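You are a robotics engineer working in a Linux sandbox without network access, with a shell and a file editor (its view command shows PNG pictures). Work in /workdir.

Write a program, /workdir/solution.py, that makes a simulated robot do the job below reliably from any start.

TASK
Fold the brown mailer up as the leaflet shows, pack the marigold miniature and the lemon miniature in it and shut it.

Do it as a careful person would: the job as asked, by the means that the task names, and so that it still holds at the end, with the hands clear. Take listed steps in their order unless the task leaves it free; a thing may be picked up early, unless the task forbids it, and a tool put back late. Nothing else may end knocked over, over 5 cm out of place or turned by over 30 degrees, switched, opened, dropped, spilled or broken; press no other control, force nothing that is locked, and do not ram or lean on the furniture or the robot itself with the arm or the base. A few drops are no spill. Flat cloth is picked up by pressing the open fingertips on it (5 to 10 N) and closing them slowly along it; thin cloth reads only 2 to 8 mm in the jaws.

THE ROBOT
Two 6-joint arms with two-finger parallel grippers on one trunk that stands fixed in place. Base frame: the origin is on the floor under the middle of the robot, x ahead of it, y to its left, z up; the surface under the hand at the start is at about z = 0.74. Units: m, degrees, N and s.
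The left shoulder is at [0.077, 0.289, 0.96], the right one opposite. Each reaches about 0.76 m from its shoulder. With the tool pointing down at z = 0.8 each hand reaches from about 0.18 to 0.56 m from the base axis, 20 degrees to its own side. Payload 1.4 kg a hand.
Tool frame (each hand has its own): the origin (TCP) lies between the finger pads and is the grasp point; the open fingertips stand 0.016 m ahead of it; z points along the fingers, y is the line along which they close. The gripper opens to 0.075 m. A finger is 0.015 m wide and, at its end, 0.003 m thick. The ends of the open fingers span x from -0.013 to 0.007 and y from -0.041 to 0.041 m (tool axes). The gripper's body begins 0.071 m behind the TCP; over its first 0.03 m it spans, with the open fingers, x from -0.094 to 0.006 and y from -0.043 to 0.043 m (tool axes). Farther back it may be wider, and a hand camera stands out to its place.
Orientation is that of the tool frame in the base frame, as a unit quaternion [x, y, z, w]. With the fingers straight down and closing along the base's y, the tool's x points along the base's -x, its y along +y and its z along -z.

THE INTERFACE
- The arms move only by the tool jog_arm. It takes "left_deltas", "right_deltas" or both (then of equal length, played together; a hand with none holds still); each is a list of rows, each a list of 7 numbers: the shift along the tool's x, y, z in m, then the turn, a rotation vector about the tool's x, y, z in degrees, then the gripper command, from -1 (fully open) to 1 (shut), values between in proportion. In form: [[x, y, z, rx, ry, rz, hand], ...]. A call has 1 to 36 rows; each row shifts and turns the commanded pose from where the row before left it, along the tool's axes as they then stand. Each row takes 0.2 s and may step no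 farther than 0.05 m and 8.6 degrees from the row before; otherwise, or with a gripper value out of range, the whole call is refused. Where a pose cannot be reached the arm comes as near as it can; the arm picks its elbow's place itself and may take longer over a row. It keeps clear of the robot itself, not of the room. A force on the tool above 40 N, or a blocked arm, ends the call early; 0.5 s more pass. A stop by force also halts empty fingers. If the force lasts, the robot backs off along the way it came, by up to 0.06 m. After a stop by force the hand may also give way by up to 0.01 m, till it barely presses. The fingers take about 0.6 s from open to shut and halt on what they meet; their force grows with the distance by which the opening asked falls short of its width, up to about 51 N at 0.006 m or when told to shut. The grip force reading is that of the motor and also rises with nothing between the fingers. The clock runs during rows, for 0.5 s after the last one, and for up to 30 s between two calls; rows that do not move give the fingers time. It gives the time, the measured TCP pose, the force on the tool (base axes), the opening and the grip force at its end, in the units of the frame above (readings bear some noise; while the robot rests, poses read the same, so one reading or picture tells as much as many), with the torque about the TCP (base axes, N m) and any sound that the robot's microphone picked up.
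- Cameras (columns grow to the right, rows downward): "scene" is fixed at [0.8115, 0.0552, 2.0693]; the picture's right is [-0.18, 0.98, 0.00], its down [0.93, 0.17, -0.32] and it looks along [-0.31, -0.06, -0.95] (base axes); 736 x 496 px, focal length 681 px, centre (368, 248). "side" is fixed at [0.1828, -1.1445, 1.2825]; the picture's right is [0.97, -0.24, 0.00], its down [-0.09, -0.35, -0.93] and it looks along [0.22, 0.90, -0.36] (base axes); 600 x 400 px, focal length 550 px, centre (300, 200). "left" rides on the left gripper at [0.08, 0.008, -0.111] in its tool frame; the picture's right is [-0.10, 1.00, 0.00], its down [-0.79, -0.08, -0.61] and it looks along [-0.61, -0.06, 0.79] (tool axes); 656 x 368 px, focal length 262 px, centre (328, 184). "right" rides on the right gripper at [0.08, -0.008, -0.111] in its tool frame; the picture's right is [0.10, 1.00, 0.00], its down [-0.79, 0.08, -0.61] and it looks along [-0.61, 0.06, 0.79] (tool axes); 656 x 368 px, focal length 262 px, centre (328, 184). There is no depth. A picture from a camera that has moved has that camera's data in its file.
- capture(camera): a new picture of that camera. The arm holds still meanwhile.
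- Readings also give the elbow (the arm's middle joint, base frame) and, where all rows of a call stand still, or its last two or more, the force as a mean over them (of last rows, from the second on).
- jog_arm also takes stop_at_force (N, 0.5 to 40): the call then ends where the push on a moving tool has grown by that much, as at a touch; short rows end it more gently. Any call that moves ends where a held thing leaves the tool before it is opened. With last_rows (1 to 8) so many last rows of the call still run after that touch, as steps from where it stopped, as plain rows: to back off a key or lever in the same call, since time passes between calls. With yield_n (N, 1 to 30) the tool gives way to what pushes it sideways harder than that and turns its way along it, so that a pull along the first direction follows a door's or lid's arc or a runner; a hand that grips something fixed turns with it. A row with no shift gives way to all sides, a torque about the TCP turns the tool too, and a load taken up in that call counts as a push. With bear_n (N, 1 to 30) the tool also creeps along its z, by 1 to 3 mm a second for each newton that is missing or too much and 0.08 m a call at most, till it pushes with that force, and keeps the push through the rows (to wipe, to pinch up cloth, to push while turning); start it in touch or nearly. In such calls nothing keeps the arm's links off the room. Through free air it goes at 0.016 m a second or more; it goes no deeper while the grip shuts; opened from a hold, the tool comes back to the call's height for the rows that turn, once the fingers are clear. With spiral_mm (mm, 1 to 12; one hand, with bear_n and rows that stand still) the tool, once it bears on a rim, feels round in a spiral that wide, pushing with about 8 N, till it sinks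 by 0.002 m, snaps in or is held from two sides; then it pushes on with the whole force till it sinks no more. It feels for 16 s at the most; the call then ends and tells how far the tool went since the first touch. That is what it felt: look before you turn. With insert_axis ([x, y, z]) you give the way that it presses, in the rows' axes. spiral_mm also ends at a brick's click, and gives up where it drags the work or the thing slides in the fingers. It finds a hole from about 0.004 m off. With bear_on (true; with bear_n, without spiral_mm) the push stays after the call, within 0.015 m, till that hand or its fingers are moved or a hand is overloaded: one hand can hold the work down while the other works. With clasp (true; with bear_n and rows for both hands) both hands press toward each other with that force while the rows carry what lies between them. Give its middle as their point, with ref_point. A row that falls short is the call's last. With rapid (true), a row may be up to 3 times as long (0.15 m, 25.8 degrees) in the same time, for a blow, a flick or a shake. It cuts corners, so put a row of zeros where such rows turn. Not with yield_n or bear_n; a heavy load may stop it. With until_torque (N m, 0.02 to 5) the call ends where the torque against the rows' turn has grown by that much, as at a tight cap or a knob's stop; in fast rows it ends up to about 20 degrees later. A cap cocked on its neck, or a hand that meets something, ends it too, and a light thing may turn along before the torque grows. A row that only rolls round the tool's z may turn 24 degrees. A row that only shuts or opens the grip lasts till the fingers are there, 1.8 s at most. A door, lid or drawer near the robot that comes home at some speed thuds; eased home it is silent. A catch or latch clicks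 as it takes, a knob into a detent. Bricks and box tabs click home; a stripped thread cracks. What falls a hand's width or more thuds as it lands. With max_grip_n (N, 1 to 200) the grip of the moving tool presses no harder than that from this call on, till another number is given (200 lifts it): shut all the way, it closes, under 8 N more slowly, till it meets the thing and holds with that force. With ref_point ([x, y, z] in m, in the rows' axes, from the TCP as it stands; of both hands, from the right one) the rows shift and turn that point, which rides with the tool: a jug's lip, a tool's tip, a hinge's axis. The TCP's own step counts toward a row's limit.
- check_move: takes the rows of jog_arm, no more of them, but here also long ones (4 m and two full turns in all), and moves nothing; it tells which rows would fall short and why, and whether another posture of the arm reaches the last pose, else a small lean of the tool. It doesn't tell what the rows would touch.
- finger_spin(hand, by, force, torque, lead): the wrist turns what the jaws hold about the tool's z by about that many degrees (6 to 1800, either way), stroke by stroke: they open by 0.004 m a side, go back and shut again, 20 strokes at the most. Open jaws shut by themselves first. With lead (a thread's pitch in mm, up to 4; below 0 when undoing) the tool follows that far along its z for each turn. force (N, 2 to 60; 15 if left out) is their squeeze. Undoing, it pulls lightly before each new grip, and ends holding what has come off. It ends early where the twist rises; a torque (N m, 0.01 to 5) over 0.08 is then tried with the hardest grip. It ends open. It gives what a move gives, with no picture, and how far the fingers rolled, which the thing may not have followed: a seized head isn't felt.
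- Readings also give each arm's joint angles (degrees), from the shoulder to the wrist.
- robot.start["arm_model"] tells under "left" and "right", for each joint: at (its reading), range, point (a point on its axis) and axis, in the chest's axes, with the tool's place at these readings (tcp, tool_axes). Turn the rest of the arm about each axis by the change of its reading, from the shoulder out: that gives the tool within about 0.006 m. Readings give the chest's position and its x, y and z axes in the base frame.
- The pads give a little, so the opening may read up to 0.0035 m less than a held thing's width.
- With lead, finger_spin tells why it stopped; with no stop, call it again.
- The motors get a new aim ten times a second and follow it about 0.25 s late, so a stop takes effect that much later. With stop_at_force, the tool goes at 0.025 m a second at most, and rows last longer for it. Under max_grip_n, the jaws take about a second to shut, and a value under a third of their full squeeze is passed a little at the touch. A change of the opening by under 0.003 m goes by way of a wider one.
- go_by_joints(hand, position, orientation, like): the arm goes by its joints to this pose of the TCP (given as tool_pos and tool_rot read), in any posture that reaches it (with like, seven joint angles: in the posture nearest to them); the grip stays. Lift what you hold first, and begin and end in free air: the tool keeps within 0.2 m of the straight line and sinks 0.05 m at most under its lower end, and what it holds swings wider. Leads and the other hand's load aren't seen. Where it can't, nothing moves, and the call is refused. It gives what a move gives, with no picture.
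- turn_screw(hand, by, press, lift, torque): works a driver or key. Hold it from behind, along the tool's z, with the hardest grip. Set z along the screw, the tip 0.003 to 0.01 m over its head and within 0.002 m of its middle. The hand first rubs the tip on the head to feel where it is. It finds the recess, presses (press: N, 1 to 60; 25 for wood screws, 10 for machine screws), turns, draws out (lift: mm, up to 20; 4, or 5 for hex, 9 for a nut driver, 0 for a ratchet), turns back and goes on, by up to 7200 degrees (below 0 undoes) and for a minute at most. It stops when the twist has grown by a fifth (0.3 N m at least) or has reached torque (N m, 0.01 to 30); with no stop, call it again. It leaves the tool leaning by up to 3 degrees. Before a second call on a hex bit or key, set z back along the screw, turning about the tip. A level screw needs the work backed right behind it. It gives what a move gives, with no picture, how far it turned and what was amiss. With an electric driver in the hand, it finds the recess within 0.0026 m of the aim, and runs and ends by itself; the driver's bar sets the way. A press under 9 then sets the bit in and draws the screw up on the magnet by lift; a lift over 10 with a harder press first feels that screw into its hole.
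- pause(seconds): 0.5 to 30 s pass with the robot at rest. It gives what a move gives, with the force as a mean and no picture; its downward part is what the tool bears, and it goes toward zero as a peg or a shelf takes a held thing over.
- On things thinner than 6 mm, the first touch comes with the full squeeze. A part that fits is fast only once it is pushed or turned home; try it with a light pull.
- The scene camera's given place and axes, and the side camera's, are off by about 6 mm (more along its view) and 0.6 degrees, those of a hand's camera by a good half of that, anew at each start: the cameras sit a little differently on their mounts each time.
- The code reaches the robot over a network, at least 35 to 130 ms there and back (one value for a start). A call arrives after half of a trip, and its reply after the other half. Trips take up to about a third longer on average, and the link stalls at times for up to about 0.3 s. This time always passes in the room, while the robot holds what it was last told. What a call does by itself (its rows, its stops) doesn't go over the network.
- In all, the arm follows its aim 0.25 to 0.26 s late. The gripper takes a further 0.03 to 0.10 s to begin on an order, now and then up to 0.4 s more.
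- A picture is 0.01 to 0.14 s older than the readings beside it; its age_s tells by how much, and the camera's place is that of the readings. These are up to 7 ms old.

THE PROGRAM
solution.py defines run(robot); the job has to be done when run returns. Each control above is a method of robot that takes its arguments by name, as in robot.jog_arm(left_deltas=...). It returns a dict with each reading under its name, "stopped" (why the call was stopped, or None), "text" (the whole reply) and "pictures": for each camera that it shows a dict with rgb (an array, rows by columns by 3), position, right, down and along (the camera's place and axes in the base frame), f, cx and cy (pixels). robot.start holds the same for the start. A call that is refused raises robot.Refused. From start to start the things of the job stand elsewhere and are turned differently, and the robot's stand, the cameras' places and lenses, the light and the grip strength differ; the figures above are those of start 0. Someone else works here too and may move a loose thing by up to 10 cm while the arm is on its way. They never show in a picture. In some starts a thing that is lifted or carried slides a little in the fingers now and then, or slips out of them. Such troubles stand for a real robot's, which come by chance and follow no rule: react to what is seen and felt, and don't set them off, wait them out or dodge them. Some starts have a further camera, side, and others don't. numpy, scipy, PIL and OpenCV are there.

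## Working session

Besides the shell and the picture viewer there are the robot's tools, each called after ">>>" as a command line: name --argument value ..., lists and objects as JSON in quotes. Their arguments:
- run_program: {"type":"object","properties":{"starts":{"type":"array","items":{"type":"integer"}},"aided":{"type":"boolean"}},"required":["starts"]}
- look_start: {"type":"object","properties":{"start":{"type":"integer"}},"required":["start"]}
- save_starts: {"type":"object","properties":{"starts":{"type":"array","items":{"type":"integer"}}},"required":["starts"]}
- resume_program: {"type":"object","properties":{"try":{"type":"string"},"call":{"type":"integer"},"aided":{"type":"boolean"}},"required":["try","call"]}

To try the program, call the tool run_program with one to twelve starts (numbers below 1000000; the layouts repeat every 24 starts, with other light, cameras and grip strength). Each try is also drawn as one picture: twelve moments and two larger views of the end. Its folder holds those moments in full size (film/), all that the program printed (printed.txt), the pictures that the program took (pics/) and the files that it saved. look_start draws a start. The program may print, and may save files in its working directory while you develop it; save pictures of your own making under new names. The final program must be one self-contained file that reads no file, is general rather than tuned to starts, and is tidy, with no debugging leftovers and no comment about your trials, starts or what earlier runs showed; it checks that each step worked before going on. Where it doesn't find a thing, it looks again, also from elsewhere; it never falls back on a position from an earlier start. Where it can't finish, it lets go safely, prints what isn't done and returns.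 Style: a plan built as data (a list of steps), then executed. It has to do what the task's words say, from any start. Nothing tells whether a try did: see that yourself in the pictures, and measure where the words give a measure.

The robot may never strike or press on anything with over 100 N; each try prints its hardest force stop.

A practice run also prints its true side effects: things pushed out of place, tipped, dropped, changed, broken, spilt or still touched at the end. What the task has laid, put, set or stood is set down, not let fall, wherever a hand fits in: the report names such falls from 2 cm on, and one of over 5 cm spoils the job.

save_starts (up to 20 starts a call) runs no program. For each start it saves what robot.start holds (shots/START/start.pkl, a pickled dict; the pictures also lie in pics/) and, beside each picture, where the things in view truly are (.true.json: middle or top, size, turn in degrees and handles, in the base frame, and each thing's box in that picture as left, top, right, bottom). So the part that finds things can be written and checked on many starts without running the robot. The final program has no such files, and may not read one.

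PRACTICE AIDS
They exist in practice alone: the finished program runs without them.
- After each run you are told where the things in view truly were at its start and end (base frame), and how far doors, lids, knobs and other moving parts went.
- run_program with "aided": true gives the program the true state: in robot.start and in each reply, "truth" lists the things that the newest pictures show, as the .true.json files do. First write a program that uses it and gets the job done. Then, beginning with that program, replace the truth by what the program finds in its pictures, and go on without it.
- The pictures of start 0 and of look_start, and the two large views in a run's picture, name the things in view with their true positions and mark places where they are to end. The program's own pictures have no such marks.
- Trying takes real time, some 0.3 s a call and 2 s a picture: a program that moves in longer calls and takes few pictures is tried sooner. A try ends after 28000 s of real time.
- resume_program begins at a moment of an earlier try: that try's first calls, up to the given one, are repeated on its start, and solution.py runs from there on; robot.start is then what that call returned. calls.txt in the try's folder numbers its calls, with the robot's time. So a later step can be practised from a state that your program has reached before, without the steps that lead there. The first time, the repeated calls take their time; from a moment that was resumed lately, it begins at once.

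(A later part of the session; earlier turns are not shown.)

```bash
cd /workdir; ls; wc -l src/*.py; cat src/7_lid.py
```

```text
avg.py
build.py
dev
fitarm.py
fitkp.py
geo.py
last.sh
mont.py
o.sh
off
pics
runs
s.sh
seg.sh
shots
solution.py
src
start0
survey.py
top.py
v
z.py
  391 src/1_arm.py
   98 src/2_mailer.py
  245 src/3_see.py
  134 src/4_watch.py
  410 src/5_fold.py
  208 src/6_pack.py
  192 src/7_lid.py
   70 src/8_job.py
 1748 total


# ---------------------------------------------------------------- the lid

BEHIND_THE_BOX = At(22, 62, 15, (55, 5, -90))
ROUND_THE_BOX = (At(190, -10, 90, (40, -10, -100)), At(165, 82, 40, (48, -8, -90)), BEHIND_THE_BOX._replace(v=82))
ABOVE_THE_BOX = At(170, -10, 200, (25, -10, -30), 64)


class Ridge:
    """Poses of an open hand over the lid, its front jaw on the tuck flap and its rear one toward the lid."""

    def __init__(self, hand, back, from_crease):
        self.hand, self.from_crease = hand, from_crease
        self.lid = Flap((-15, 53.5 + 54.1 * cos_sin(back)[0]), (0, 1), 54.7)

    def on_tuck(self, angle, bend):
        along, onward = self.lid.directions(angle + bend)
        return self.lid.hinge + 104.5 * self.lid.directions(angle)[0] + self.from_crease * along - 0.75 * onward

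    def on_lid(self, angle):
        along, onward = self.lid.directions(angle)
        return self.lid.hinge + 64 * along - 0.75 * onward

    def by_tip(self, tip, side, tilt, gap, push=(0, 0, 0)):
        return self.hand.swung(At(*tip + vec(0, side * gap / 2, 2.5), (28, 0, 0), gap, push=push), tip, (tilt, 0, 0))

    def pressing(self, angle, bend, force, weight=0, tilt=None, gap=64):
        tilt = np.interp(angle, (90, 124, 134, 146), (14, 2, -2, 2)) if tilt is None else tilt
        push = force * self.lid.directions(angle + bend)[1] + weight * self.lid.directions(angle)[1]
        return self.by_tip(self.on_tuck(angle, bend), 1, tilt, gap, push)

    def astride(self, angle, bend, *forces):
        span = self.on_lid(angle) - self.on_tuck(angle, bend)
        return self.pressing(angle, bend, *forces, tilt=np.degrees(np.arctan2(span[2], span[1])), gap=np.linalg.norm(span) + 2)

    def press_down(self, angle, bend, rows):
        """Meet the tuck flap where it stands and push the lid down by it, through rows of angle, bend and force."""
        touch = self.pressing(angle, bend, 0)
        self.hand.go(ABOVE_THE_BOX, touch._replace(position=touch.position + 0.04 * UP), step=0.03)
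        self.hand.settle()
        self.hand.go(touch, step=SLOW)
        rows = [(angle + 3, *rows[0][1:]), *(row for row in rows if row[0] > angle + 8)]
        self.hand.go(*(self.pressing(*row) for row in rows), step=0.006)


class Shutter(Packer):
    @property
    def lid_angle(self):
        return self.mailer["back"] + self.mailer["lid"]

    def lid(self):
        return Flap((0, 53.5 + 54.1 * cos_sin(self.mailer["back"])[0]), (0, 1), 54.7)

    def crease_tuck(self, hand):
        """Pinch the tuck flap from the side and twist it about its crease."""
        lid, standing = self.lid(), self.lid_angle

        def holding(angle, bend, gap=0, back=0, force=0):
            crease = lid.hinge + 104.5 * lid.directions(angle)[0]
            pinch = At(*crease + vec(40 + 0.55 * back, 0, 23 + 0.85 * back), (32, 0, 0), gap, push=(0, force, 0))
            return hand.swung(pinch, crease, (angle + bend - 90, 0, 0))

        hand.go(At(170, -10, 200, (25, -10, -30), 44), holding(standing, 14, 44, 48), step=0.03)
        hand.settle()
        hand.go(holding(standing, 14, 44), step=0.012)
        hand.grip(0)
        hand.go(*(holding(np.interp(bend, (20, 100), (standing, 72)), bend, force=2) for bend in range(20, 101, 10)), turn=5)
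        self.link.wait(4)
        hand.go(*(holding(angle, bend) for angle, bend in ((80, 85), (86, 70), (92, 55))))
        hand.grip(30)
        hand.go(holding(92, 55, 30, 50), At(170, -10, 170, (35, -10, -60), 30), step=0.03)

    def wing_root(self, height):
        lid = self.lid()
        return lid.hinge + height * lid.directions(self.lid_angle)[0] + vec(82.4, 0, 0)

    def twist_wing(self, hand):
        """Pinch a wing and twist it about its crease."""
        root = self.wing_root(58)

        def holding(bend, gap=0, back=0):
            return hand.swung(At(*root + vec(20 + back, 0, 0.5 * back), (46, 0, 0), gap), root, (0, 0, -bend))

        hand.go(At(200, -10, 140, (35, -10, -40), 44), holding(0, 44, 60), step=0.03)
        hand.settle()
        hand.go(holding(0, 44), step=0.012)
        hand.grip(0)
        hand.go(*(holding(bend) for bend in range(15, 121, 15)))
        self.link.wait(3)
        hand.go(*(holding(bend) for bend in (105, 90, 75)), turn=7)
        hand.grip(30)
        hand.go(holding(75, 30, 50))

    def squeeze_wing(self, hand):
        """Slide the jaws over a wing and the lid and squeeze the two together; the wing springs back to square."""
        root = self.wing_root(62)

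        def astride(u, front, gap, force=0):
            return At(*root + vec(u, gap / 2 - front, 0), (58, 0, 0), gap, push=(-force, 0, 0))

        hand.go(At(170, -20, 135, (45, -12, -35), 46), astride(45, 32, 46), step=0.025)
        hand.settle()
        hand.go(astride(15, 32, 46), astride(0, 33, 46, 2), astride(-20, 31, 42, 2), astride(-38, 27, 36, 1), step=0.006)
        hand.go(*(astride(-40, gap - 3, gap) for gap in (28, 22, 16, 13)))
        hand.go(*(astride(-40, gap - 8, gap) for gap in (20, 32, 44, 56, 68)))
        hand.go(astride(-40, 60, 68), astride(30, 60, 68), At(190, -30, 130, (35, -12, -50), 68))

    def block(self, hand):
        """Stand a finger on the table against the back wall, so that the box cannot slide away."""
        place = BEHIND_THE_BOX
        hand.go(*ROUND_THE_BOX, step=0.025)
        hand.settle()
        hand.go(place, step=SLOW)
        hand.hold_down(place.u, place.v, place.lean, force=13)

    def unblock(self, hand):
        hand.go(hand.held, BEHIND_THE_BOX._replace(v=70, z=8), step=SLOW)
        hand.go(*ROUND_THE_BOX[::-1])

    def crease_lid(self, hand):
        ridge = Ridge(hand, self.mailer["back"], 20)
        ridge.press_down(self.lid_angle, self.mailer["tuck"], ((100, 82, 1), (115, 82, 1), (130, 76, 1), (148, 70, 1)))
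        self.link.wait(5)
        hand.go(ridge.pressing(130, 62, 1), ridge.pressing(112, 50, 0), ridge.pressing(105, 35, 0), step=0.012)
        hand.go(ABOVE_THE_BOX._replace(u=30, z=215), ABOVE_THE_BOX, step=0.03)
        self.mailer["lid"] = 30

    def tuck_in(self, hand):
        """Bring the lid down by the tuck flap, squeeze that past square and lower it in behind the front wall.
        The rear jaw keeps the lid down while the front one lets go."""
        ridge = Ridge(hand, self.mailer["back"], 31)
        ridge.press_down(self.lid_angle, self.mailer["tuck"], ((112, 76, 3), (123, 76, 3), (134, 76, 3)))
        hand.go(*(ridge.astride(*row) for row in ((139, 80, 3.5), (141, 90, 4.5))), step=0.003)
        hand.go(*(ridge.astride(*row) for row in ((143, 100, 4.5), (145, 110, 4), (146, 115, 3))), step=0.003)
        hand.go(*(ridge.astride(angle, 115, 1.5, 2) for angle in (152, 158, 163)), step=0.004)
        hand.go(*(ridge.by_tip(ridge.on_lid(angle), -1, tilt, gap, (0, 0, -3)) for angle, tilt, gap in
                  ((165, 22, 44), (167, 16, 48), (169, 10, 54), (170, 5, 61), (171, 1, 68))), step=0.003)
        hand.go(ridge.by_tip(ridge.on_lid(171) + 40 * UP, -1, 1, 68), step=SLOW)
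        hand.go(At(0, -20, 190, (28, -12, 0), 68), ABOVE_THE_BOX)
        self.mailer.update(lid=168 - self.mailer["back"], tuck=90)

    def press_lid(self, hand):
        """Press the lid home with a fingertip near its front edge."""
        lean = (6, -8, -30)
        hand.go(At(120, -20, 170, (15, -10, -30)), At(0, -28, 130, lean), At(0, -28, 105, lean), step=0.03)
        hand.settle()
        hand.go(At(0, -30, 75, lean), At(0, -33, 56, lean, push=(0, 0, -4)), step=CREEP)
        hand.go(At(0, -33, 55, lean, push=(0, 0, -10)), At(0, -37, 55, lean, push=(0, -3, -10)), step=CREEP)
        self.link.wait(6)
        hand.go(At(0, -37, 56, lean), At(0, -37, 80, lean), step=CREEP)
        hand.go(At(0, -30, 150, lean), At(170, -10, 170, (25, -10, -30)))

    def fold_wing(self, side):
        hand, wing = getattr(self, side), f"{side} wing"
        with self.held(self.other(hand), self.pinch_wall, self.leave_wall, "back", "lid", wing):
            if self.mailer[wing] < 45:
                self.twist_wing(hand)
                self.stand_by(hand)
                self.look("back", "lid", wing)
                self.require(wing, 45)
            if self.mailer[wing] < 80:
                self.squeeze_wing(hand)
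        self.face_mailer("back", "lid", wing)
        self.require(wing, 80, 110)

    def fold_tuck(self):
        with self.held(self.left, self.pinch_wall, self.leave_wall, "back", "lid", "tuck"):
            self.crease_tuck(self.right)
        self.face_mailer("back", "lid", "tuck", within=0.018)
        self.require("tuck", 40)

    def fold_lid(self):
        with self.held(self.left, self.block, self.unblock, "back", "lid", "tuck"):
            self.crease_lid(self.right)
        self.stand_by()
        self.look("lid", "tuck")
        self.require("lid", 102 - self.mailer["back"])

    def shut_lid(self):
        mailer = self.mailer
        if self.lid_angle < 160:
            with self.held(self.left, self.block, self.unblock, "back", "lid", "tuck"):
                self.tuck_in(self.right)
            self.stand_by()
            self.look("lid")
            self.require("lid", 160 - mailer["back"])
        self.press_lid(self.right)
        self.stand_by()
        self.link.wait(5)
        self.look("lid")
        self.require("lid", 174 - mailer["back"])
```

```bash
cd /workdir; cat off/tuck.py; cat src/8_job.py
```

```text
"offline trials of the lid steps under varied friction, set and errors"
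import sys,os; sys.path.insert(0,'/workdir/dev'); os.chdir('/workdir/off')
import sim,core,numpy as np
from sim import Fake
from core import *
from multiprocessing import Pool
core.SAG[:]=0; core.PLAY[:]=0
Fake.hands_gap=lambda s:(99,'')
BOX={'B':86,'F':85,'lfe':89,'lbe':89,'rfe':89,'rbe':89,'lo':90,'lt':90,'li':90,'ro':90,'rt':90,'ri':90,'lw':89,'rw':89}
def trial(a):
    a={**dict(mu=0.7,L=33,T=57,dv=0,dz=0,lv=0,job=Job,steps=('tuck_in',),eT=0,eL=0,shots=0),**a}
    os.environ['MU']=os.environ['FMU']=str(a['mu'])
    r=Fake(c=(0.415,0),ang={**BOX,'L':a['L'],'T':a['T']},minis=((0.415,0.035,90),(0.415,-0.035,90)))
    j=a['job'](r); ang=lambda k:float(np.degrees(r.d.qpos[r.qa[r.K.index(k)]])); out=[]
    def look(*c):
        b=r.d.body('base'); R=b.xmat.reshape(3,3)
        j.mailer.update(x=b.xpos[0],y=b.xpos[1],yaw=np.degrees(np.arctan2(R[1,0],R[0,0])),back=ang('B'),lid=ang('L')+a['eL'],tuck=ang('T')+a['eT'],front=ang('F'))
    j.look=look; look(); j.right.shift=-vec(a['dv'],0,a['dz'])/1000; j.left.shift=-vec(a['lv'],0,0)/1000
    for h in j.hands: h.gap=0; h.start_afresh()
    j.block(j.left); real=j.link.call
    def call(c,**k):
        x=real(c,**k); s='%3.0f/%3.0f%+3.0f'%(ang('B')+ang('L'),ang('T'),1000*(r.d.body('base').xpos[0]-j.mailer['x']))
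        if not out or out[-1]!=s: out.append(s)
        if a['shots']: r.shot(s)
        return x
    j.link.call=call
    for st in a['steps']:
        look(); out.append('|')
        try: getattr(j,st)(j.right)
        except Trouble as t: out.append(str(t))
    c,s=cos_sin(ang('B')); th=ang('B')+ang('L'); e=vec(53.5+54.1*c,54.1*s)+104.5*vec(*cos_sin(th))+49*vec(*cos_sin(th+ang('T')))
    ok=e[0]>-60 and e[1]<52
    if a['shots']: r.sheet(views=((-90,3),),cols=5,size=280,span=0.3)
    return ok,out
def grid(cases,show=1,**common):
    with Pool(2) as p: R=p.map(trial,[{**common,**c} for c in cases],1)
    for c,(ok,o) in zip(cases,R):
        if show>1 or show and (len(cases)<13 or not ok): print('ok  ' if ok else 'FAIL',' '.join(f'{k}={v}' for k,v in c.items()).ljust(38),' '.join(o[2:]))
    print(sum(r[0] for r in R),'of',len(R),flush=True)
if __name__=='__main__':
    grid([dict(mu=mu,lv=lv,L=L) for mu in (0.2,0.4,0.7) for lv in (0,6) for L in (34,22)])


# ---------------------------------------------------------------- the plan

class Job(Shutter):
    def let_go(self):
        """Set down what is carried, release what is held and draw both hands clear."""
        for hand in self.hands:
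            if self.holds_miniature(hand):
                hand.start_afresh()
                u, v, z = hand.tip
                if u < 150 and self.locked:
                    self.carry(hand, dict(u=u, v=v - 4, z=78), dict(u=190, v=-25, z=78))
                self.put_aside(hand)
            hand.load = None
            hand.withdraw()
        self.rest()

    def recover(self):
        self.let_go()
        if self.calibrated:
            self.look("back", "lid", "front")
            if not self.mailer["lying"] and self.lid_angle < 100:
                self.face_mailer("back", "lid", "front")

    def attempt(self, step):
        for tried in range(TRIES):
            try:
                if tried:
                    self.recover()
                step.action(self, *step.arguments)
                return True
            except Trouble as trouble:
                print(f"Trouble in trying to {step.what}: {trouble}")
        return False


Step = namedtuple("Step", "what action arguments", defaults=((),))
TRIES = 4
PLAN = [
    Step("find the mailer and calibrate the arms on it", Job.calibrate_all),
    Step("move the marigold miniature out of the way", Job.set_aside, ("marigold",)),
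    Step("move the lemon miniature out of the way", Job.set_aside, ("lemon",)),
    Step("fold the back wall", Job.fold_back),
    Step("stand the mailer on its base", Job.stand_up),
    Step("fold the front wall", Job.fold_front),
    Step("fold the right ears in", Job.fold_ears, ("right",)),
    Step("fold the left ears in", Job.fold_ears, ("left",)),
    Step("roll and lock the left wall", Job.fold_side, ("left",)),
    Step("roll and lock the right wall", Job.fold_side, ("right",)),
    Step("pack the marigold miniature", Job.pack, ("marigold",)),
    Step("pack the lemon miniature", Job.pack, ("lemon",)),
    Step("fold the left wing", Job.fold_wing, ("left",)),
    Step("fold the right wing", Job.fold_wing, ("right",)),
    Step("fold the tuck flap", Job.fold_tuck),
    Step("fold the lid forward", Job.fold_lid),
    Step("shut the lid", Job.shut_lid),
]


def run(robot):
    job = Job(robot)
    for number, step in enumerate(PLAN):
        if not job.attempt(step):
            print("Not done: " + "; ".join(step.what for step in PLAN[number:]))
            break
    try:
        job.let_go()
    except Trouble as trouble:
        print(f"The hands could not be drawn clear: {trouble}")
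```

```bash
cd /workdir; cat src/1_arm.py; cat off/sim.py
```

```text
"""Fold the brown mailer, pack the two miniatures in it and shut it.

Places on the mailer are in millimetres in its own frame: u runs along it, v toward the lid and z up
from the table. For the left hand u is mirrored, so one set of moves serves both sides.
"""
import re
from collections import namedtuple
from contextlib import contextmanager

import cv2
import numpy as np
from scipy.linalg import block_diag
from scipy.optimize import least_squares
from scipy.spatial import cKDTree
from scipy.spatial.transform import Rotation

TABLE = 0.74
UP = np.array([0.0, 0, 1])


class Trouble(Exception):
    """A move did not go as meant."""


class Slip(Trouble):
    """What the jaws carried has left them."""


# ---------------------------------------------------------------- geometry

def vec(*numbers):
    return np.array(numbers, float)


def unit(v):
    return np.asarray(v, float) / np.linalg.norm(v)


def cos_sin(degrees):
    return np.cos(np.radians(degrees)), np.sin(np.radians(degrees))


def wrap(degrees):
    return (degrees + 180) % 360 - 180


def turn_by(rotvec):
    """The matrix of a rotation vector in degrees."""
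    return cv2.Rodrigues(np.radians(np.asarray(rotvec, float)))[0]


def turn_of(matrix):
    """The rotation vector, in degrees, of a matrix."""
    return np.degrees(Rotation.from_matrix(matrix).as_rotvec())


def yawed(degrees):
    return turn_by([0, 0, degrees])


def attitude(lean_u, lean_v, heading):
    """Tool axes: fingers down, camera toward the heading, and then the wrist leant toward +u and +v."""
    return turn_by([-lean_v, lean_u, 0]) @ yawed(heading) @ np.diag([1.0, -1, -1])


class Frame(dict):
    """A place on the table: x, y and yaw."""

    @property
    def centre(self):
        return vec(self["x"], self["y"], TABLE)

    @property
    def axes(self):
        return yawed(self["yaw"])

    def toward(self, goal, share):
        return Frame(x=self["x"] + share * (goal["x"] - self["x"]), y=self["y"] + share * (goal["y"] - self["y"]),
                     yaw=self["yaw"] + share * wrap(goal["yaw"] - self["yaw"]))

    def near(self, other, distance, degrees):
        return np.linalg.norm(other.centre - self.centre) < distance and abs(wrap(other["yaw"] - self["yaw"])) < degrees


# ---------------------------------------------------------------- the arms

LIMITS = np.array([[-148, 173], [-88, 118], [34, 175], [-88, 88], [2, 178], [-118, 118]], float)
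STIFFNESS = vec(300, 450, 250, 13, 15, 15)           # N m per radian
FRICTION = vec(0.08, 0.2, 0.12, 0.58, 0.62, 0.65)    # degrees that a joint trails its command
PLAY = vec(0.1, 0.07, 0.04, 0.12, 0.16, 0.15)        # degrees that it trails its own reading
SAG = vec(0, 0, 0.11, 0.45, 0.42, 0)                 # degrees per N m that it gives unseen
LINKS = np.array([[0.02, 0, 0], [0, 0, 0.264], [-0.06, 0, 0.245], [0, 0, 0.0733], [0, 0, 0], [0.044, 0, 0.167]])
TIP = vec(0, 0, 0.016)

Arm = namedtuple("Arm", "position axes joints joint_axes")


def forward(sign, q):
    """The arm's pose at the joint angles q; sign is 1 for the left arm and -1 for the right."""
    local = np.array([[0, 0, -sign], [0, 1, 0], [0, 1, 0], [0, 1, 0], [-sign, 0, 0], [0, 0, -sign]], float)
    position, axes, joints, joint_axes = vec(0.06, sign * 0.3, 0.96), np.eye(3), [], []
    for axis, angle, link in zip(local, q - vec(0, 0, 0, 0, 90, 0), LINKS):
        joints.append(position)
        joint_axes.append(axes @ axis)
        axes = axes @ turn_by(axis * angle)
        position = position + axes @ link
    return Arm(position, axes, np.array(joints), np.array(joint_axes))


def inverse(sign, position, axes):
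    """Joint angles for a tool pose; they lie beyond the limits where it is out of reach."""
    wrist = position - axes @ LINKS[5] - vec(0.06, sign * 0.3, 0.96)
    azimuth = np.degrees(np.arctan2(wrist[1], wrist[0]))
    local = yawed(-azimuth) @ axes
    sway = np.degrees(np.arcsin(-local[1, 2]))
    pitch = np.degrees(np.arctan2(local[0, 2], local[2, 2])) % 360
    rest = (turn_by([0, pitch, 0]) @ turn_by([sway, 0, 0])).T @ local
    roll = np.degrees(np.arctan2(rest[1, 0], rest[0, 0]))
    c, s = cos_sin(pitch)
    out, up = np.hypot(wrist[0], wrist[1]) - 0.02 - 0.0733 * s, wrist[2] - 0.0733 * c
    upper, fore, span = 0.264, np.hypot(0.06, 0.245), np.hypot(out, up)
    stretch = (span ** 2 - upper ** 2 - fore ** 2) / (2 * upper * fore)
    bend = np.arccos(np.clip(stretch, -1, 1)) - max(stretch - 1, 0)
    shoulder = np.degrees(np.arctan2(out, up) - np.arctan2(fore * np.sin(bend), upper + fore * np.cos(bend)))
    elbow = np.degrees(bend + np.arctan2(0.06, 0.245))
    return vec(-sign * azimuth, shoulder, elbow, pitch - shoulder - elbow, 90 - sign * sway, -sign * roll)


def torques(arm, point, force):
    return (np.cross(point - arm.joints, force) * arm.joint_axes).sum(1)


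def sag(sign, q):
    """How far the arm's weight bends each joint beyond its reading."""
    arm = forward(sign, q)
    masses = ((0.9, arm.joints[2:4].mean(0), 3), (0.8, arm.joints[3] / 4 + arm.joints[4] * 3 / 4, 4),
              (0.7, arm.position + arm.axes @ vec(-0.035, 0, -0.09), 6))
    return SAG * sum(torques(arm, point, vec(0, 0, -9.81 * mass)) * (np.arange(6) < n) for mass, point, n in masses)


# A fingertip place in the frame that the hand works in. lean: see attitude; gap: the opening; jaw: 1 or -1 puts the
# inner or outer fingertip there instead of their middle; push: the force to exert there, in N.
At = namedtuple("At", "u v z lean gap jaw push", defaults=(0, 0, (0, 0, 0)))
Pose = namedtuple("Pose", "position axes gap")

FAST, BRISK, SLOW, CREEP = 0.035, 0.02, 0.008, 0.005    # metres in a row


class Link:
    """The robot and its latest readings."""

    def __init__(self, robot):
        self.robot, self.readings, self.clicks, self.hands = robot, dict(robot.start), 0, []

    def call(self, control, **arguments):
        try:
            reply = getattr(self.robot, control)(**arguments)
        except self.robot.Refused as refusal:
            raise Trouble(str(refusal))
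        self.readings.update(reply)
        self.clicks += reply["text"].count("click")
        return reply

    def wait(self, seconds):
        self.call("pause", seconds=seconds)

    def play(self, paths, carrying=False, **options):
        """Lead each hand through its list of poses, one pose a row, all hands together."""
        paths = {hand: [hand.within_reach(pose) for pose in poses] for hand, poses in paths.items() if poses}
        while paths:
            length = min(36, max(map(len, paths.values())))
            paths = {hand: poses + poses[-1:] * (length - len(poses)) for hand, poses in paths.items()}
            rows = {hand.name + "_deltas": [hand.row_to(pose) for pose in poses[:length]] for hand, poses in paths.items()}
            reply = self.call("jog_arm", **rows, **options)
            stop = reply["stopped"] or ("a pose was out of reach" if "out of reach" in reply["text"] else "")
            if not stop:
                paths = {hand: poses[length:] for hand, poses in paths.items() if poses[length:]}
            elif "held thing" in stop and not carrying:    # card that springs from the jaws; both hands must aim anew
                row = re.search(r"row (\d+)", stop)
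                paths = {hand: paths[hand][int(row[1]) - 1 if row else 0:] if hand in paths else [hand.wanted] * 2 for hand in self.hands}
                for hand, poses in paths.items():
                    hand.sent, hand.wanted = hand.reading, poses[0]
            else:
                for hand in self.hands if reply["stopped"] else paths:
                    hand.sent = hand.reading
                    hand.start_afresh()
                raise Slip(stop) if "held thing" in stop else Trouble(stop)


class Hand:
    """One arm, moved by where its fingers truly are rather than by where they are read."""

    def __init__(self, link, name, frame):
        self.link, self.name, self.frame = link, name, frame
        self.sign = 1 if name == "left" else -1
        self.gap, self.held, self.load = 75, None, None
        self.sent = self.reading    # the robot's commanded pose
        self.forget_calibration()
        link.hands.append(self)

    def forget_calibration(self):
        self.offsets, self.shift, self.mount = np.zeros(6), np.zeros(3), np.zeros(6)
        self.start_afresh()

    def start_afresh(self):
        self.drag = np.zeros(6)    # -1 to 1: the way that each joint last moved
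        self.trim = np.zeros(3)
        self.wanted = self.pose

    @property
    def reading(self):
        readings = self.link.readings
        return vec(*readings[self.name + "_tool_pos"]), Rotation.from_quat(readings[self.name + "_tool_rot"]).as_matrix()

    @property
    def joints(self):
        """The joint angles, corrected for all but the calibration."""
        q = inverse(self.sign, *self.reading)
        return q + sag(self.sign, q) - PLAY * self.drag

    @property
    def arm(self):
        arm = forward(self.sign, self.joints + self.offsets)
        return arm._replace(position=arm.position + self.shift, joints=arm.joints + self.shift)

    @property
    def pose(self):
        return Pose(*self.arm[:2], self.gap)

    @property
    def opening(self):
        return 1000 * self.link.readings[self.name + "_opening"]

    @property
    def force(self):
        return vec(*self.link.readings[self.name + "_ft_force"])

    @property
    def fingertips(self):
        pose = self.pose
        return pose.position + pose.axes @ TIP

    @property
    def tip(self):
        """The fingertips' place in the frame that the hand works in."""
        return 1000 * self.frame.axes.T @ (self.fingertips - self.frame.centre) * vec(-self.sign, 1, 1)

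    def joints_for(self, pose):
        return inverse(self.sign, pose.position + self.trim - self.shift, pose.axes) - self.offsets

    def margin(self, place):
        """Degrees left to the nearest joint limit there; below 0 it is out of reach."""
        q = self.joints_for(self.pose_at(place))
        return min((q - LIMITS[:, 0]).min(), (LIMITS[:, 1] - q).min())

    def within_reach(self, pose):
        """The pose, with the tool leant about its fingertips by as little as lets the arm reach it."""
        def leant(turn):
            axes = turn_by(turn) @ pose.axes
            return Pose(pose.position + (pose.axes - axes) @ TIP, axes, pose.gap)

        turn = np.zeros(3)
        while np.linalg.norm(turn) < 12:
            margin = self.margin(leant(turn))
            if margin > 3:
                return leant(turn)
            slope = vec(*(self.margin(leant(turn + nudge)) for nudge in np.eye(3) / 10)) - margin
            turn = (np.linalg.norm(turn) + 0.5) * unit(turn + 0.5 * unit(slope + 1e-9))
        raise Trouble(f"the {self.name} hand cannot reach that far")

    def row_to(self, pose):
        """The row that brings the fingers to a pose, leading them by what friction and weight hold back."""
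        q = self.joints_for(pose)
        self.drag = np.clip(self.drag + 1.5 * (q - self.joints_for(self.wanted)) / FRICTION, -1, 1)
        position, axes = forward(self.sign, q - sag(self.sign, q) + (FRICTION + PLAY) * self.drag)[:2]
        before, before_axes = self.sent
        shift, turn = before_axes.T @ (position - before), turn_of(before_axes.T @ axes)
        share = 1 / max(1, np.linalg.norm(shift) / 0.048, np.linalg.norm(turn) / 8.3)
        self.sent = before + before_axes @ shift * share, before_axes @ turn_by(turn * share)
        self.wanted, self.gap = pose, pose.gap
        return [float(number) for number in (*shift * share, *turn * share, 1 - 2 * pose.gap / 75)]

    def pose_at(self, at, frame=None):
        if isinstance(at, Pose):
            return at
        side, frame = -self.sign, frame or self.frame
        lean_u, lean_v, heading = at.lean
        axes = frame.axes @ attitude(side * lean_u, lean_v, heading if side > 0 else 180 - heading)
        tip = frame.centre + frame.axes @ vec(side * at.u, at.v, at.z) / 1000
        position = tip - axes @ (TIP + vec(0, side * at.jaw * at.gap / 2000, 0))
        return self.pushing(Pose(position, axes, at.gap), frame.axes @ (vec(*at.push) * vec(side, 1, 1)))

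    def swung(self, at, pivot, rotvec):
        """The pose at a place after a turn about a pivot; the push is not turned."""
        mirror, axes = vec(-self.sign, 1, 1), self.frame.axes
        pose, pivot = self.pose_at(at._replace(push=(0, 0, 0))), self.frame.centre + axes @ (pivot * mirror) / 1000
        turn = turn_by(axes @ (-self.sign * mirror * rotvec))
        return self.pushing(Pose(pivot + turn @ (pose.position - pivot), turn @ pose.axes, at.gap), axes @ (mirror * at.push))

    @contextmanager
    def working_in(self, frame):
        usual, self.frame = self.frame, frame
        try:
            yield
        finally:
            self.frame = usual

    def pushing(self, pose, force):
        """The pose to ask for so that the fingertips, held at the given one, exert the force."""
        if not np.any(force):
            return pose
        q = inverse(self.sign, pose.position - self.shift, pose.axes)
        load = torques(forward(self.sign, q), pose.position + pose.axes @ TIP - self.shift, force)
        arm = forward(self.sign, q + np.degrees(load / STIFFNESS))
        return Pose(arm.position + self.shift, arm.axes, pose.gap)

    def upright(self, tip, force=0, heading=180, gap=0):
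        """The pose with the fingertips at a point of the robot's frame that leans least toward the shoulder."""
        inward = unit(vec(0.06, self.sign * 0.3) - tip[:2])
        for lean in range(0, 50, 2):
            axes = attitude(*lean * inward, heading)
            pose = Pose(tip - axes @ TIP, axes, gap)
            if self.margin(pose) > 6:
                break
        return self.pushing(pose, force)

    def path(self, places, step, turn=6):
        """Poses along straight lines through the places; the tool turns the way that the joints allow."""
        poses, last = [], self.wanted
        for goal in map(self.pose_at, places):
            q0, q1 = (inverse(self.sign, pose.position - self.shift, pose.axes) for pose in (last, goal))
            sweep = [forward(self.sign, q0 + (q1 - q0) * t).axes for t in np.linspace(0, 1, 7)]
            swing = 6 * max(np.linalg.norm(turn_of(a.T @ b)) for a, b in zip(sweep, sweep[1:]))
            shift = goal.position - last.position
            n = int(np.ceil(max(np.linalg.norm(shift) / step, swing / turn, 0.5)))
            poses += [Pose(last.position + shift * t, forward(self.sign, q0 + (q1 - q0) * t).axes, goal.gap)
                      for t in np.arange(1, n + 1) / n]
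            last = goal
        return poses

    def go(self, *places, step=BRISK, turn=6, **options):
        self.link.play({self: self.path(places, step, turn)}, **options)

    def settle(self):
        """In free air: trim away what the fingertips still miss their place by."""
        wanted = self.wanted
        miss = wanted.position + wanted.axes @ TIP - self.fingertips
        self.trim = self.trim + miss
        self.wanted = wanted._replace(position=wanted.position - miss)

    def grip(self, gap, **options):
        self.link.play({self: [self.wanted._replace(gap=gap)] * 4}, **options)

    def check_pinch(self):
        if self.opening < 0.4:
            raise Trouble("the jaws caught no card")

    def feel(self, u, v, lean, gap=0, level=0):
        """Lower the fingertips till they bear on something at about that level; gives the height to ask for to just touch it."""
        self.go(At(u, v, level + 15, lean, gap), step=0.012)
        self.settle()
        self.go(At(u, v, level + 8, lean, gap), step=CREEP)
        free, droop = self.force[2], self.tip[2] - level - 8
        for z in level + np.arange(3.5, -9, -2.2):
            self.go(At(u, v, z, lean, gap), step=CREEP)
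            load, short = self.force[2] - free, self.tip[2] - droop - z
            if load > 3 or (load > 1 and short > 1):
                return z + max(short, 0) + 0.1 * load
        raise Trouble("felt nothing under the fingers")

    def hold_down(self, u, v, lean, gap=0, force=17):
        self.feel(u, v, lean, gap)
        self.held = At(*self.tip, lean, gap)
        self.go(self.held._replace(push=(0, 0, -force)), step=CREEP)

    def ease_off(self):
        self.go(self.held, self.held._replace(z=self.held.z + 12), step=SLOW)

    def withdraw(self):
        """From anywhere: loosen the jaws, draw back along the fingers and go out to the arm's own side."""
        self.start_afresh()
        self.grip(min(self.opening + 20, 75) if self.opening > 0.4 else 0, max_grip_n=200)
        pose = self.wanted
        ways = [pose._replace(position=pose.position - back * pose.axes[:, 2] + 0.02 * UP) for back in (0.09, 0.07, 0.05, 0.03)]
        self.go(next((way for way in ways if self.margin(way) > 3), pose), step=0.012)
        x, y, z = self.wanted.position
        out = vec(np.clip(x, 0.36, 0.47), self.sign * max(self.sign * y, 0.26), max(z, TABLE + 0.14))
        self.go(Pose(out, attitude(0, 20 * self.sign, 180), pose.gap), step=0.015)
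        aimed = forward(self.sign, inverse(self.sign, *self.reading) + FRICTION * self.drag)
        if np.linalg.norm(turn_of(aimed.axes.T @ self.sent[1])) > 3:    # a call that ended early has left the two at odds
            self.sent = aimed[:2]cat: off/sim.py: No such file or directory
```

```bash
cd /workdir; for s in $(ls -d runs/076_start* | sed 's/.*start//'); do echo "--- $s"; ./seg.sh 076_start$s "^== .*fold_tuck" "^== .*let_go" | grep -E "^==|truth|true|B=|L=" | cut -c1-200 | head -3; done 2>&1 | head -60; cat seg.sh; cat dev/dbg.py
```

```text
--- 49
[529 853s] block<held: L=1 l(25 84 12.9) F(1 -11 3)
[545 875s] press_down<crease_lid: L=69 ro=89 rt=88 r(-12 -14 99.6) F(-4 6 0) o63.8
[547 883s] crease_lid<fold_lid: L=40 T=56 box(-3 4 -2 t0) r(-12 49 175.2) F(6 -9 -3) o63.8
--- 50
[537 893s] block<held: L=1 l(29 86 12.3) F(1 -10 4)
[551 914s] press_down<crease_lid: L=69 ro=89 rt=87 r(-12 -14 98.7) F(-4 7 -0) o64.4
[553 923s] crease_lid<fold_lid: L=41 T=58 box(-2 5 -2 t0) r(-12 49 175.3) F(5 -9 -2) o64.4
--- 52
[539 871s] block<held: L=1 ro=87 rt=82 l(22 86 12.8) F(1 -9 3)
[554 888s] press_down<crease_lid: L=4 T=62 r(-13 82 182.4) F(-6 10 2) o63.9
[555 894s] press_down<crease_lid: L=65 T=69 ro=89 rt=88 box(-2 -2 0 t0) r(-14 -15 101.6) F(-4 7 1) o63.9
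--- 54
[536 862s] block<held: L=1 ro=86 rt=83 box(-0 -2 -1 t0) l(25 84 15.5) F(0 -10 3)
[551 883s] press_down<crease_lid: L=63 ro=89 rt=88 r(-10 -19 101.6) F(-4 7 -0) o63.9
[553 891s] crease_lid<fold_lid: L=36 T=56 box(-2 2 -2 t0) r(-11 45 176.4) F(6 -9 -3) o63.9
--- 55
[578 906s] block<held: L=-0 ro=86 rt=83 l(25 86 13.2) F(0 -7 3)
[594 927s] press_down<crease_lid: L=67 ro=89 rt=87 r(-13 -14 99.5) F(-5 7 -0) o63.8
[596 935s] crease_lid<fold_lid: L=39 T=58 ro=86 rt=83 box(-3 3 -2 t0) r(-15 50 177.0) F(6 -9 -2) o63.8
--- 56
[616 967s] block<held: L=1 ro=86 rt=82 l(26 84 13.2) F(0 -7 4)
[632 988s] press_down<crease_lid: L=63 T=69 rt=86 r(-14 -16 101.4) F(-4 7 -0) o63.9
[634 996s] crease_lid<fold_lid: L=36 T=57 box(-3 2 -2 t0) r(-14 47 176.8) F(5 -10 -3) o63.9
--- 59
[573 894s] block<held: L=1 ro=85 rt=83 l(25 86 15.1) F(1 -9 3)
[588 915s] press_down<crease_lid: L=67 T=65 ro=89 rt=88 box(-2 -4 2 t0) r(-13 -15 100.9) F(-3 6 0) o64.2
[590 923s] crease_lid<fold_lid: L=39 T=57 ro=85 rt=83 box(-4 1 -1 t0) r(-14 48 176.7) F(4 -7 -1) o64.2
--- 62
[526 839s] block<held: L=1 l(24 82 13.9) F(1 -10 3)
[539 853s] press_down<crease_lid: L=4 T=61 r(-14 78 180.6) F(-5 9 2) o63.9
[540 858s] press_down<crease_lid: L=65 T=65 ro=89 rt=88 r(-12 -17 99.7) F(-4 7 -1) o63.9
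--- 63
[554 865s] block<held: L=1 box(1 -2 -1 t0) l(22 85 14.1) F(2 -8 3)
[568 880s] press_down<crease_lid: L=6 T=61 r(-15 79 177.8) F(-1 4 0) o64.4
[569 885s] press_down<crease_lid: L=66 ro=89 rt=88 r(-13 -17 99.0) F(-3 8 0) o64.4
--- 68
[527 859s] block<held: L=1 ro=85 rt=83 l(23 89 16.0) F(-0 -5 3)
[541 880s] press_down<crease_lid: L=65 T=67 ro=89 rt=88 box(-2 -0 -0 t0) r(-14 -16 99.8) F(-4 6 1) o63.8
[543 888s] crease_lid<fold_lid: L=38 T=58 ro=85 rt=83 box(-4 5 -3 t0) r(-15 48 176.1) F(5 -9 -2) o63.8
--- 69
[538 871s] block<held: L=1 ro=86 rt=83 l(23 85 14.1) F(1 -10 3)
[552 892s] press_down<crease_lid: L=70 T=62 ro=89 rt=87 r(-13 -14 97.4) F(-3 7 1) o63.8
[554 900s] crease_lid<fold_lid: L=41 T=57 box(-2 1 -2 t0) r(-12 49 172.3) F(4 -11 -3) o63.8
--- 71
[553 892s] block<held: L=1 l(25 85 13.9) F(1 -7 4)
[567 912s] press_down<crease_lid: L=66 T=65 ro=89 rt=89 r(-14 -15 100.8) F(-3 6 0) o64.4
[569 921s] crease_lid<fold_lid: L=39 T=57 box(-2 4 -2 t0) r(-14 47 175.5) F(4 -6 -2) o64.4
#!/bin/bash
# seg.sh run from-regex to-regex [drop] [width]: lines after the first match of from, up to the first following match of to
awk -v a="$2" -v b="$3" 'f{print; if($0~b) exit} !f&&$0~a{f=1}' /workdir/runs/$1/out.txt | grep -v -E "${4:-feel<|stand_by}" | sed -E 's/<(fold_side|fold_ears|fold_back|fold_wing|shut_lid|fold_tuck|stand_up)//; s/  +/ /g' | cut -c1-${5:-130}
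"development harness: logs every call, lets the truth stand in for look(), resumes from a logged state"
import sys,os,pickle,inspect,copy,time
import numpy as np, core
from core import *
np.set_printoptions(precision=1,suppress=True,linewidth=200)
def P(*a):
    with open('out.txt','a') as f: print(*a,file=f)
SHORT={'front':'F','back':'B','lid':'L','tuck':'T'}
for s in('left','right'):
    for a,b in(('front ear','fe'),('back ear','be'),('wing','w'),('outer','o'),('top','t'),('inner','i')): SHORT[f'{s} {a}']=s[0]+b
LONG={v:k for k,v in SHORT.items()}
def key(n): return n[13:].replace('wall top','top').replace(' wall','').replace(' flap','').replace('lid wing','wing')
MID={k:(np.min(p.outline,0)+np.max(p.outline,0))/2 for k,p in PANELS.items()}
def chain(k): return [] if k=='base' else [k]+chain(PANELS[k].parent)
def loadlog(d):
    o=[]
    with open('/workdir/runs/'+d+'/log.pkl','rb') as f:
        while True:
            try: o.append(pickle.load(f))
            except EOFError: return o
def variant(): return int(os.getcwd().split('start')[-1])//24
SHARE=[0]; _search=core.search_mailer
def _logged(*a):
    r=_search(*a); SHARE[0]=r[0]; return r
core.search_mailer=_logged
class Halt(Exception): pass
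SKIP=('link','mailer','frame','left','right','hands','robot')
class Dev:
    def __init__(s,robot,resume=None,truth=True,cams=None):
        s.job=j=JOB[0](robot) if not resume else JOB[0](type('R',(),dict(start={'pictures':{},**robot.start})))
        j.link.robot=s.robot=robot; s.fake=type(robot).__name__=='Fake'; s.n=0; s.true=Mailer(); s.gauge=(np.zeros(3),0.); s.things={}; s.shown={}; s.cams=cams; s.t0=time.time()
        if resume:
            e=[e for e in loadlog(resume[0]) if e['n']==resume[1]][-1]; s.n=e['n']; s.gauge=e['gauge']; s.true.update(e['true']); s.things=e['things']
            j.mailer.update(e['mailer']); j.link.readings={**e['readings'],**robot.start}; vars(j).update(e['job'])
            for h in j.hands: vars(h).update(e['hands'][h.name])
        s.absorb(robot.start); real=j.link.call; look=j.look
        def call(control,**kw):
            try: r=real(control,**kw)
            except Trouble as t: P('   REFUSED',str(t)[:300]); raise
            s.n+=1; s.absorb(r); s.log(control,kw,r); s.dump(control,kw); return r
        j.link.call=call
        def cheat(*a,**kw):
            if truth=='only':
                (s.job.views() if cams else s.job.view('scene')) if not s.fake else None; r=1
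            else: r=look(*a,**kw); s.compare()
            if truth: j.mailer.update(s.true)
            s.dump('look',{'creases':a}); return r
        j.look=cheat
        cal=j.calibrate_all
        def calibrate_all():
            cal(); s.gauge=(np.zeros(3),0.); s.absorb(j.link.readings,s.first); t=s.true; d=wrap(j.mailer['yaw']-t['yaw']); s.gauge=(j.mailer.centre-yawed(d)@t.centre,d); s.absorb(j.link.readings,s.first)
            P('gauge',1000*(j.mailer.centre-vec(*s.first[0]['centre'])),round(d,1),*[f'\n {h.name} {h.offsets} {h.shift*1000} {h.mount[:3]*1000} {h.mount[3:]}' for h in j.hands]); s.dump('cal',{})
        j.calibrate_all=calibrate_all; s.first=[t for t in robot.start.get('truth',[]) if t['name']=='brown mailer']
    def dump(s,control,kw):
        j=s.job
        e=dict(n=s.n,control=control,camera=kw.get('camera'),creases=kw.get('creases'),gauge=s.gauge,true=dict(s.true),things=s.things,mailer=dict(j.mailer),readings={k:v for k,v in j.link.readings.items() if k not in('pictures','text','arm_model')},
               job={k:v for k,v in vars(j).items() if k not in SKIP+('slots',) and not callable(v)},hands={h.name:{k:v for k,v in vars(h).items() if k not in SKIP} for h in j.hands},where=s.where())
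        with open('log.pkl','ab') as f: pickle.dump(e,f)
    def g(s,p): return s.gauge[0]+yawed(s.gauge[1])@vec(*p)
    def absorb(s,r,truth=None):
        T=truth or r.get('truth') or []; m=s.true; parts={key(t['name']):t for t in T if 'now' in t}
        m.update({k:t['now'] for k,t in parts.items()})
        for t in T:
            if 'miniature' in t['name']: s.things={**s.things,t['name'].split()[0]:(*s.g(t['centre']),t['yaw']+s.gauge[1],t['tilt'])}
            if t['name']=='brown mailer':
                m['yaw']=wrap(t['yaw']+s.gauge[1]); c=s.g(t['centre']); s.tilt=t['tilt']; m['lying']=float(m['back']<3)
                if t['tilt']>3:
                    # lying on the back wall: the yaw comes from the hinges
                    ax=[p['axis'] for k,p in parts.items() if k in('back','lid','tuck') and 'axis' in p]+[-vec(*p['axis']) for k,p in parts.items() if k=='front' and 'axis' in p]
                    if ax: m['yaw']=wrap(np.degrees(np.arctan2(ax[0][1],ax[0][0]))+s.gauge[1])
                    if abs(t['tilt']-m['back'])<12: m['lying']=1.; c=c-m.axes@vec(0,0.0535*(1-cos_sin(t['tilt'])[0]),0)
                m['x'],m['y']=c[:2]; s.z=c[2]
        miss=sorted({p for k in parts for p in chain(k) if p not in parts})
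        if miss and getattr(s,'tilt',9)<3 and all('centre' in t for t in parts.values()):
            x0=vec(*[m[k] for k in miss])
            def res(x):
                pl=dict(zip(PANELS,Mailer({**m,**dict(zip(miss,x))}).placings())); return np.r_[np.concatenate([1000*(pl[k]@vec(*MID[k],1)-s.g(t['centre'])) for k,t in parts.items()]),0.05*(x-x0)]
            m.update(zip(miss,least_squares(res,x0,max_nfev=6).x))
    def where(s):
        f=sys._getframe(); o=[]
        while f:
            if f.f_code.co_filename.endswith('core.py') and f.f_code.co_name not in('call','play','go','together','sweep','<genexpr>','<listcomp>','view','wait'): o.append(f'{f.f_code.co_name}')
            f=f.f_back
        return '<'.join(o[:2])
    def rel(s):
        m,t=s.job.mailer,s.true; d=1000*m.axes.T@(t.centre-m.centre); return d[0],d[1],wrap(t['yaw']-m['yaw'])
    def compare(s):
        m,t=s.job.mailer,s.true; P('   look %.2f err %.1f %.1f %.1f'%(SHARE[0],*s.rel()),' '.join(f'{SHORT.get(k,k)}={t[k]:.0f}{m[k]-t[k]:+.0f}' for k in SHORT if abs(m[k]-t[k])>3))
    def state(s): return ' '.join(f'{SHORT[k]}={s.true[k]:.0f}' for k in SHORT if abs(s.true[k])>1.5)
    def log(s,control,kw,r):
        j=s.job
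        if r.get('stopped'): P('   STOP:',r['stopped'][:140])
        extra=[l for l in r['text'].split('\n') if l and not l.startswith(('stopped in','time','left_','right_','chest','truth','taken','stops so far')) and 'joints allow' not in l]
        if extra: P('   >>',str(extra)[:260])
        if control=='capture': return
        ch={k:s.true[k] for k in SHORT if abs(s.true[k]-s.shown.get(k,0))>2.5}; s.shown.update(ch)
        o=f"[{s.n} {r['time']:.0f}s] {s.where()}{' wait' if control=='pause' else ''}: "+' '.join(f'{SHORT[k]}={v:.0f}' for k,v in ch.items()); d=s.rel()
        if max(map(abs,d))>1.5 or getattr(s,'tilt',0): o+=' box(%.0f %.0f %.0f t%.0f)'%(*d,getattr(s,'tilt',0))
        for h in j.hands:
            if h.name+'_deltas' in kw: o+=' %s(%.0f %.0f %.1f) F(%.0f %.0f %.0f)'%(h.name[0],*h.tip,*h.frame.axes.T@h.force*[-h.sign,1,1])+(' o%.1f'%h.opening if h.opening>0.5 else '')
        if s.fake: o+='  '+s.robot.report(); s.robot.shot(f'{s.n} {s.where()[:20]}')
        P(o)
    def mark(s,tag=''): P(f"== [{s.n}] {tag} ({s.true['x']:.3f} {s.true['y']:.3f} {s.true['yaw']:.0f}) {s.state()} {s.minis()} real {time.time()-s.t0:.0f}s")
    def minis(s):
        t=s.true; return ' '.join('%s(%.0f %.0f %.0f y%.0f t%.0f)'%(k[0],*1000*t.axes.T@(vec(*v[:3])-t.centre),wrap(v[3]-t['yaw']),v[4]) for k,v in s.things.items())
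    def do(s,*steps):
        for st in steps:
            n,*a=st.split(':'); getattr(s.job,n)(*[getattr(s.job,x) if x in('left','right') and n not in('fold_ears','fold_side','fold_wing') else eval(x) if x[-1].isdigit() else x for x in a]); s.mark(st)
    def plan(s,first=0,last=99):
        core.print=P
        for i,st in list(enumerate(PLAN))[first:last]:
            ok=s.job.attempt(st._replace(action=lambda job,*a:getattr(job,st.action.__name__)(*a))); s.mark(f'{i} {st.action.__name__} {" ".join(st.arguments)}')
            if not ok: P('GAVE UP'); break
    def need(s,**k):
        if any(s.true[LONG[n]]<v for n,v in k.items()): P('NOT MET',k); raise Halt
JOB=[getattr(core,'Job',None) or core.Shutter]
def guard(f):
    def run(robot):
        try: f(robot)
        except Halt: P('HALT')
        except Trouble as e: P('TROUBLE',str(e)[:200])
        except Exception: import traceback; P('CRASH',traceback.format_exc())
    return run
```

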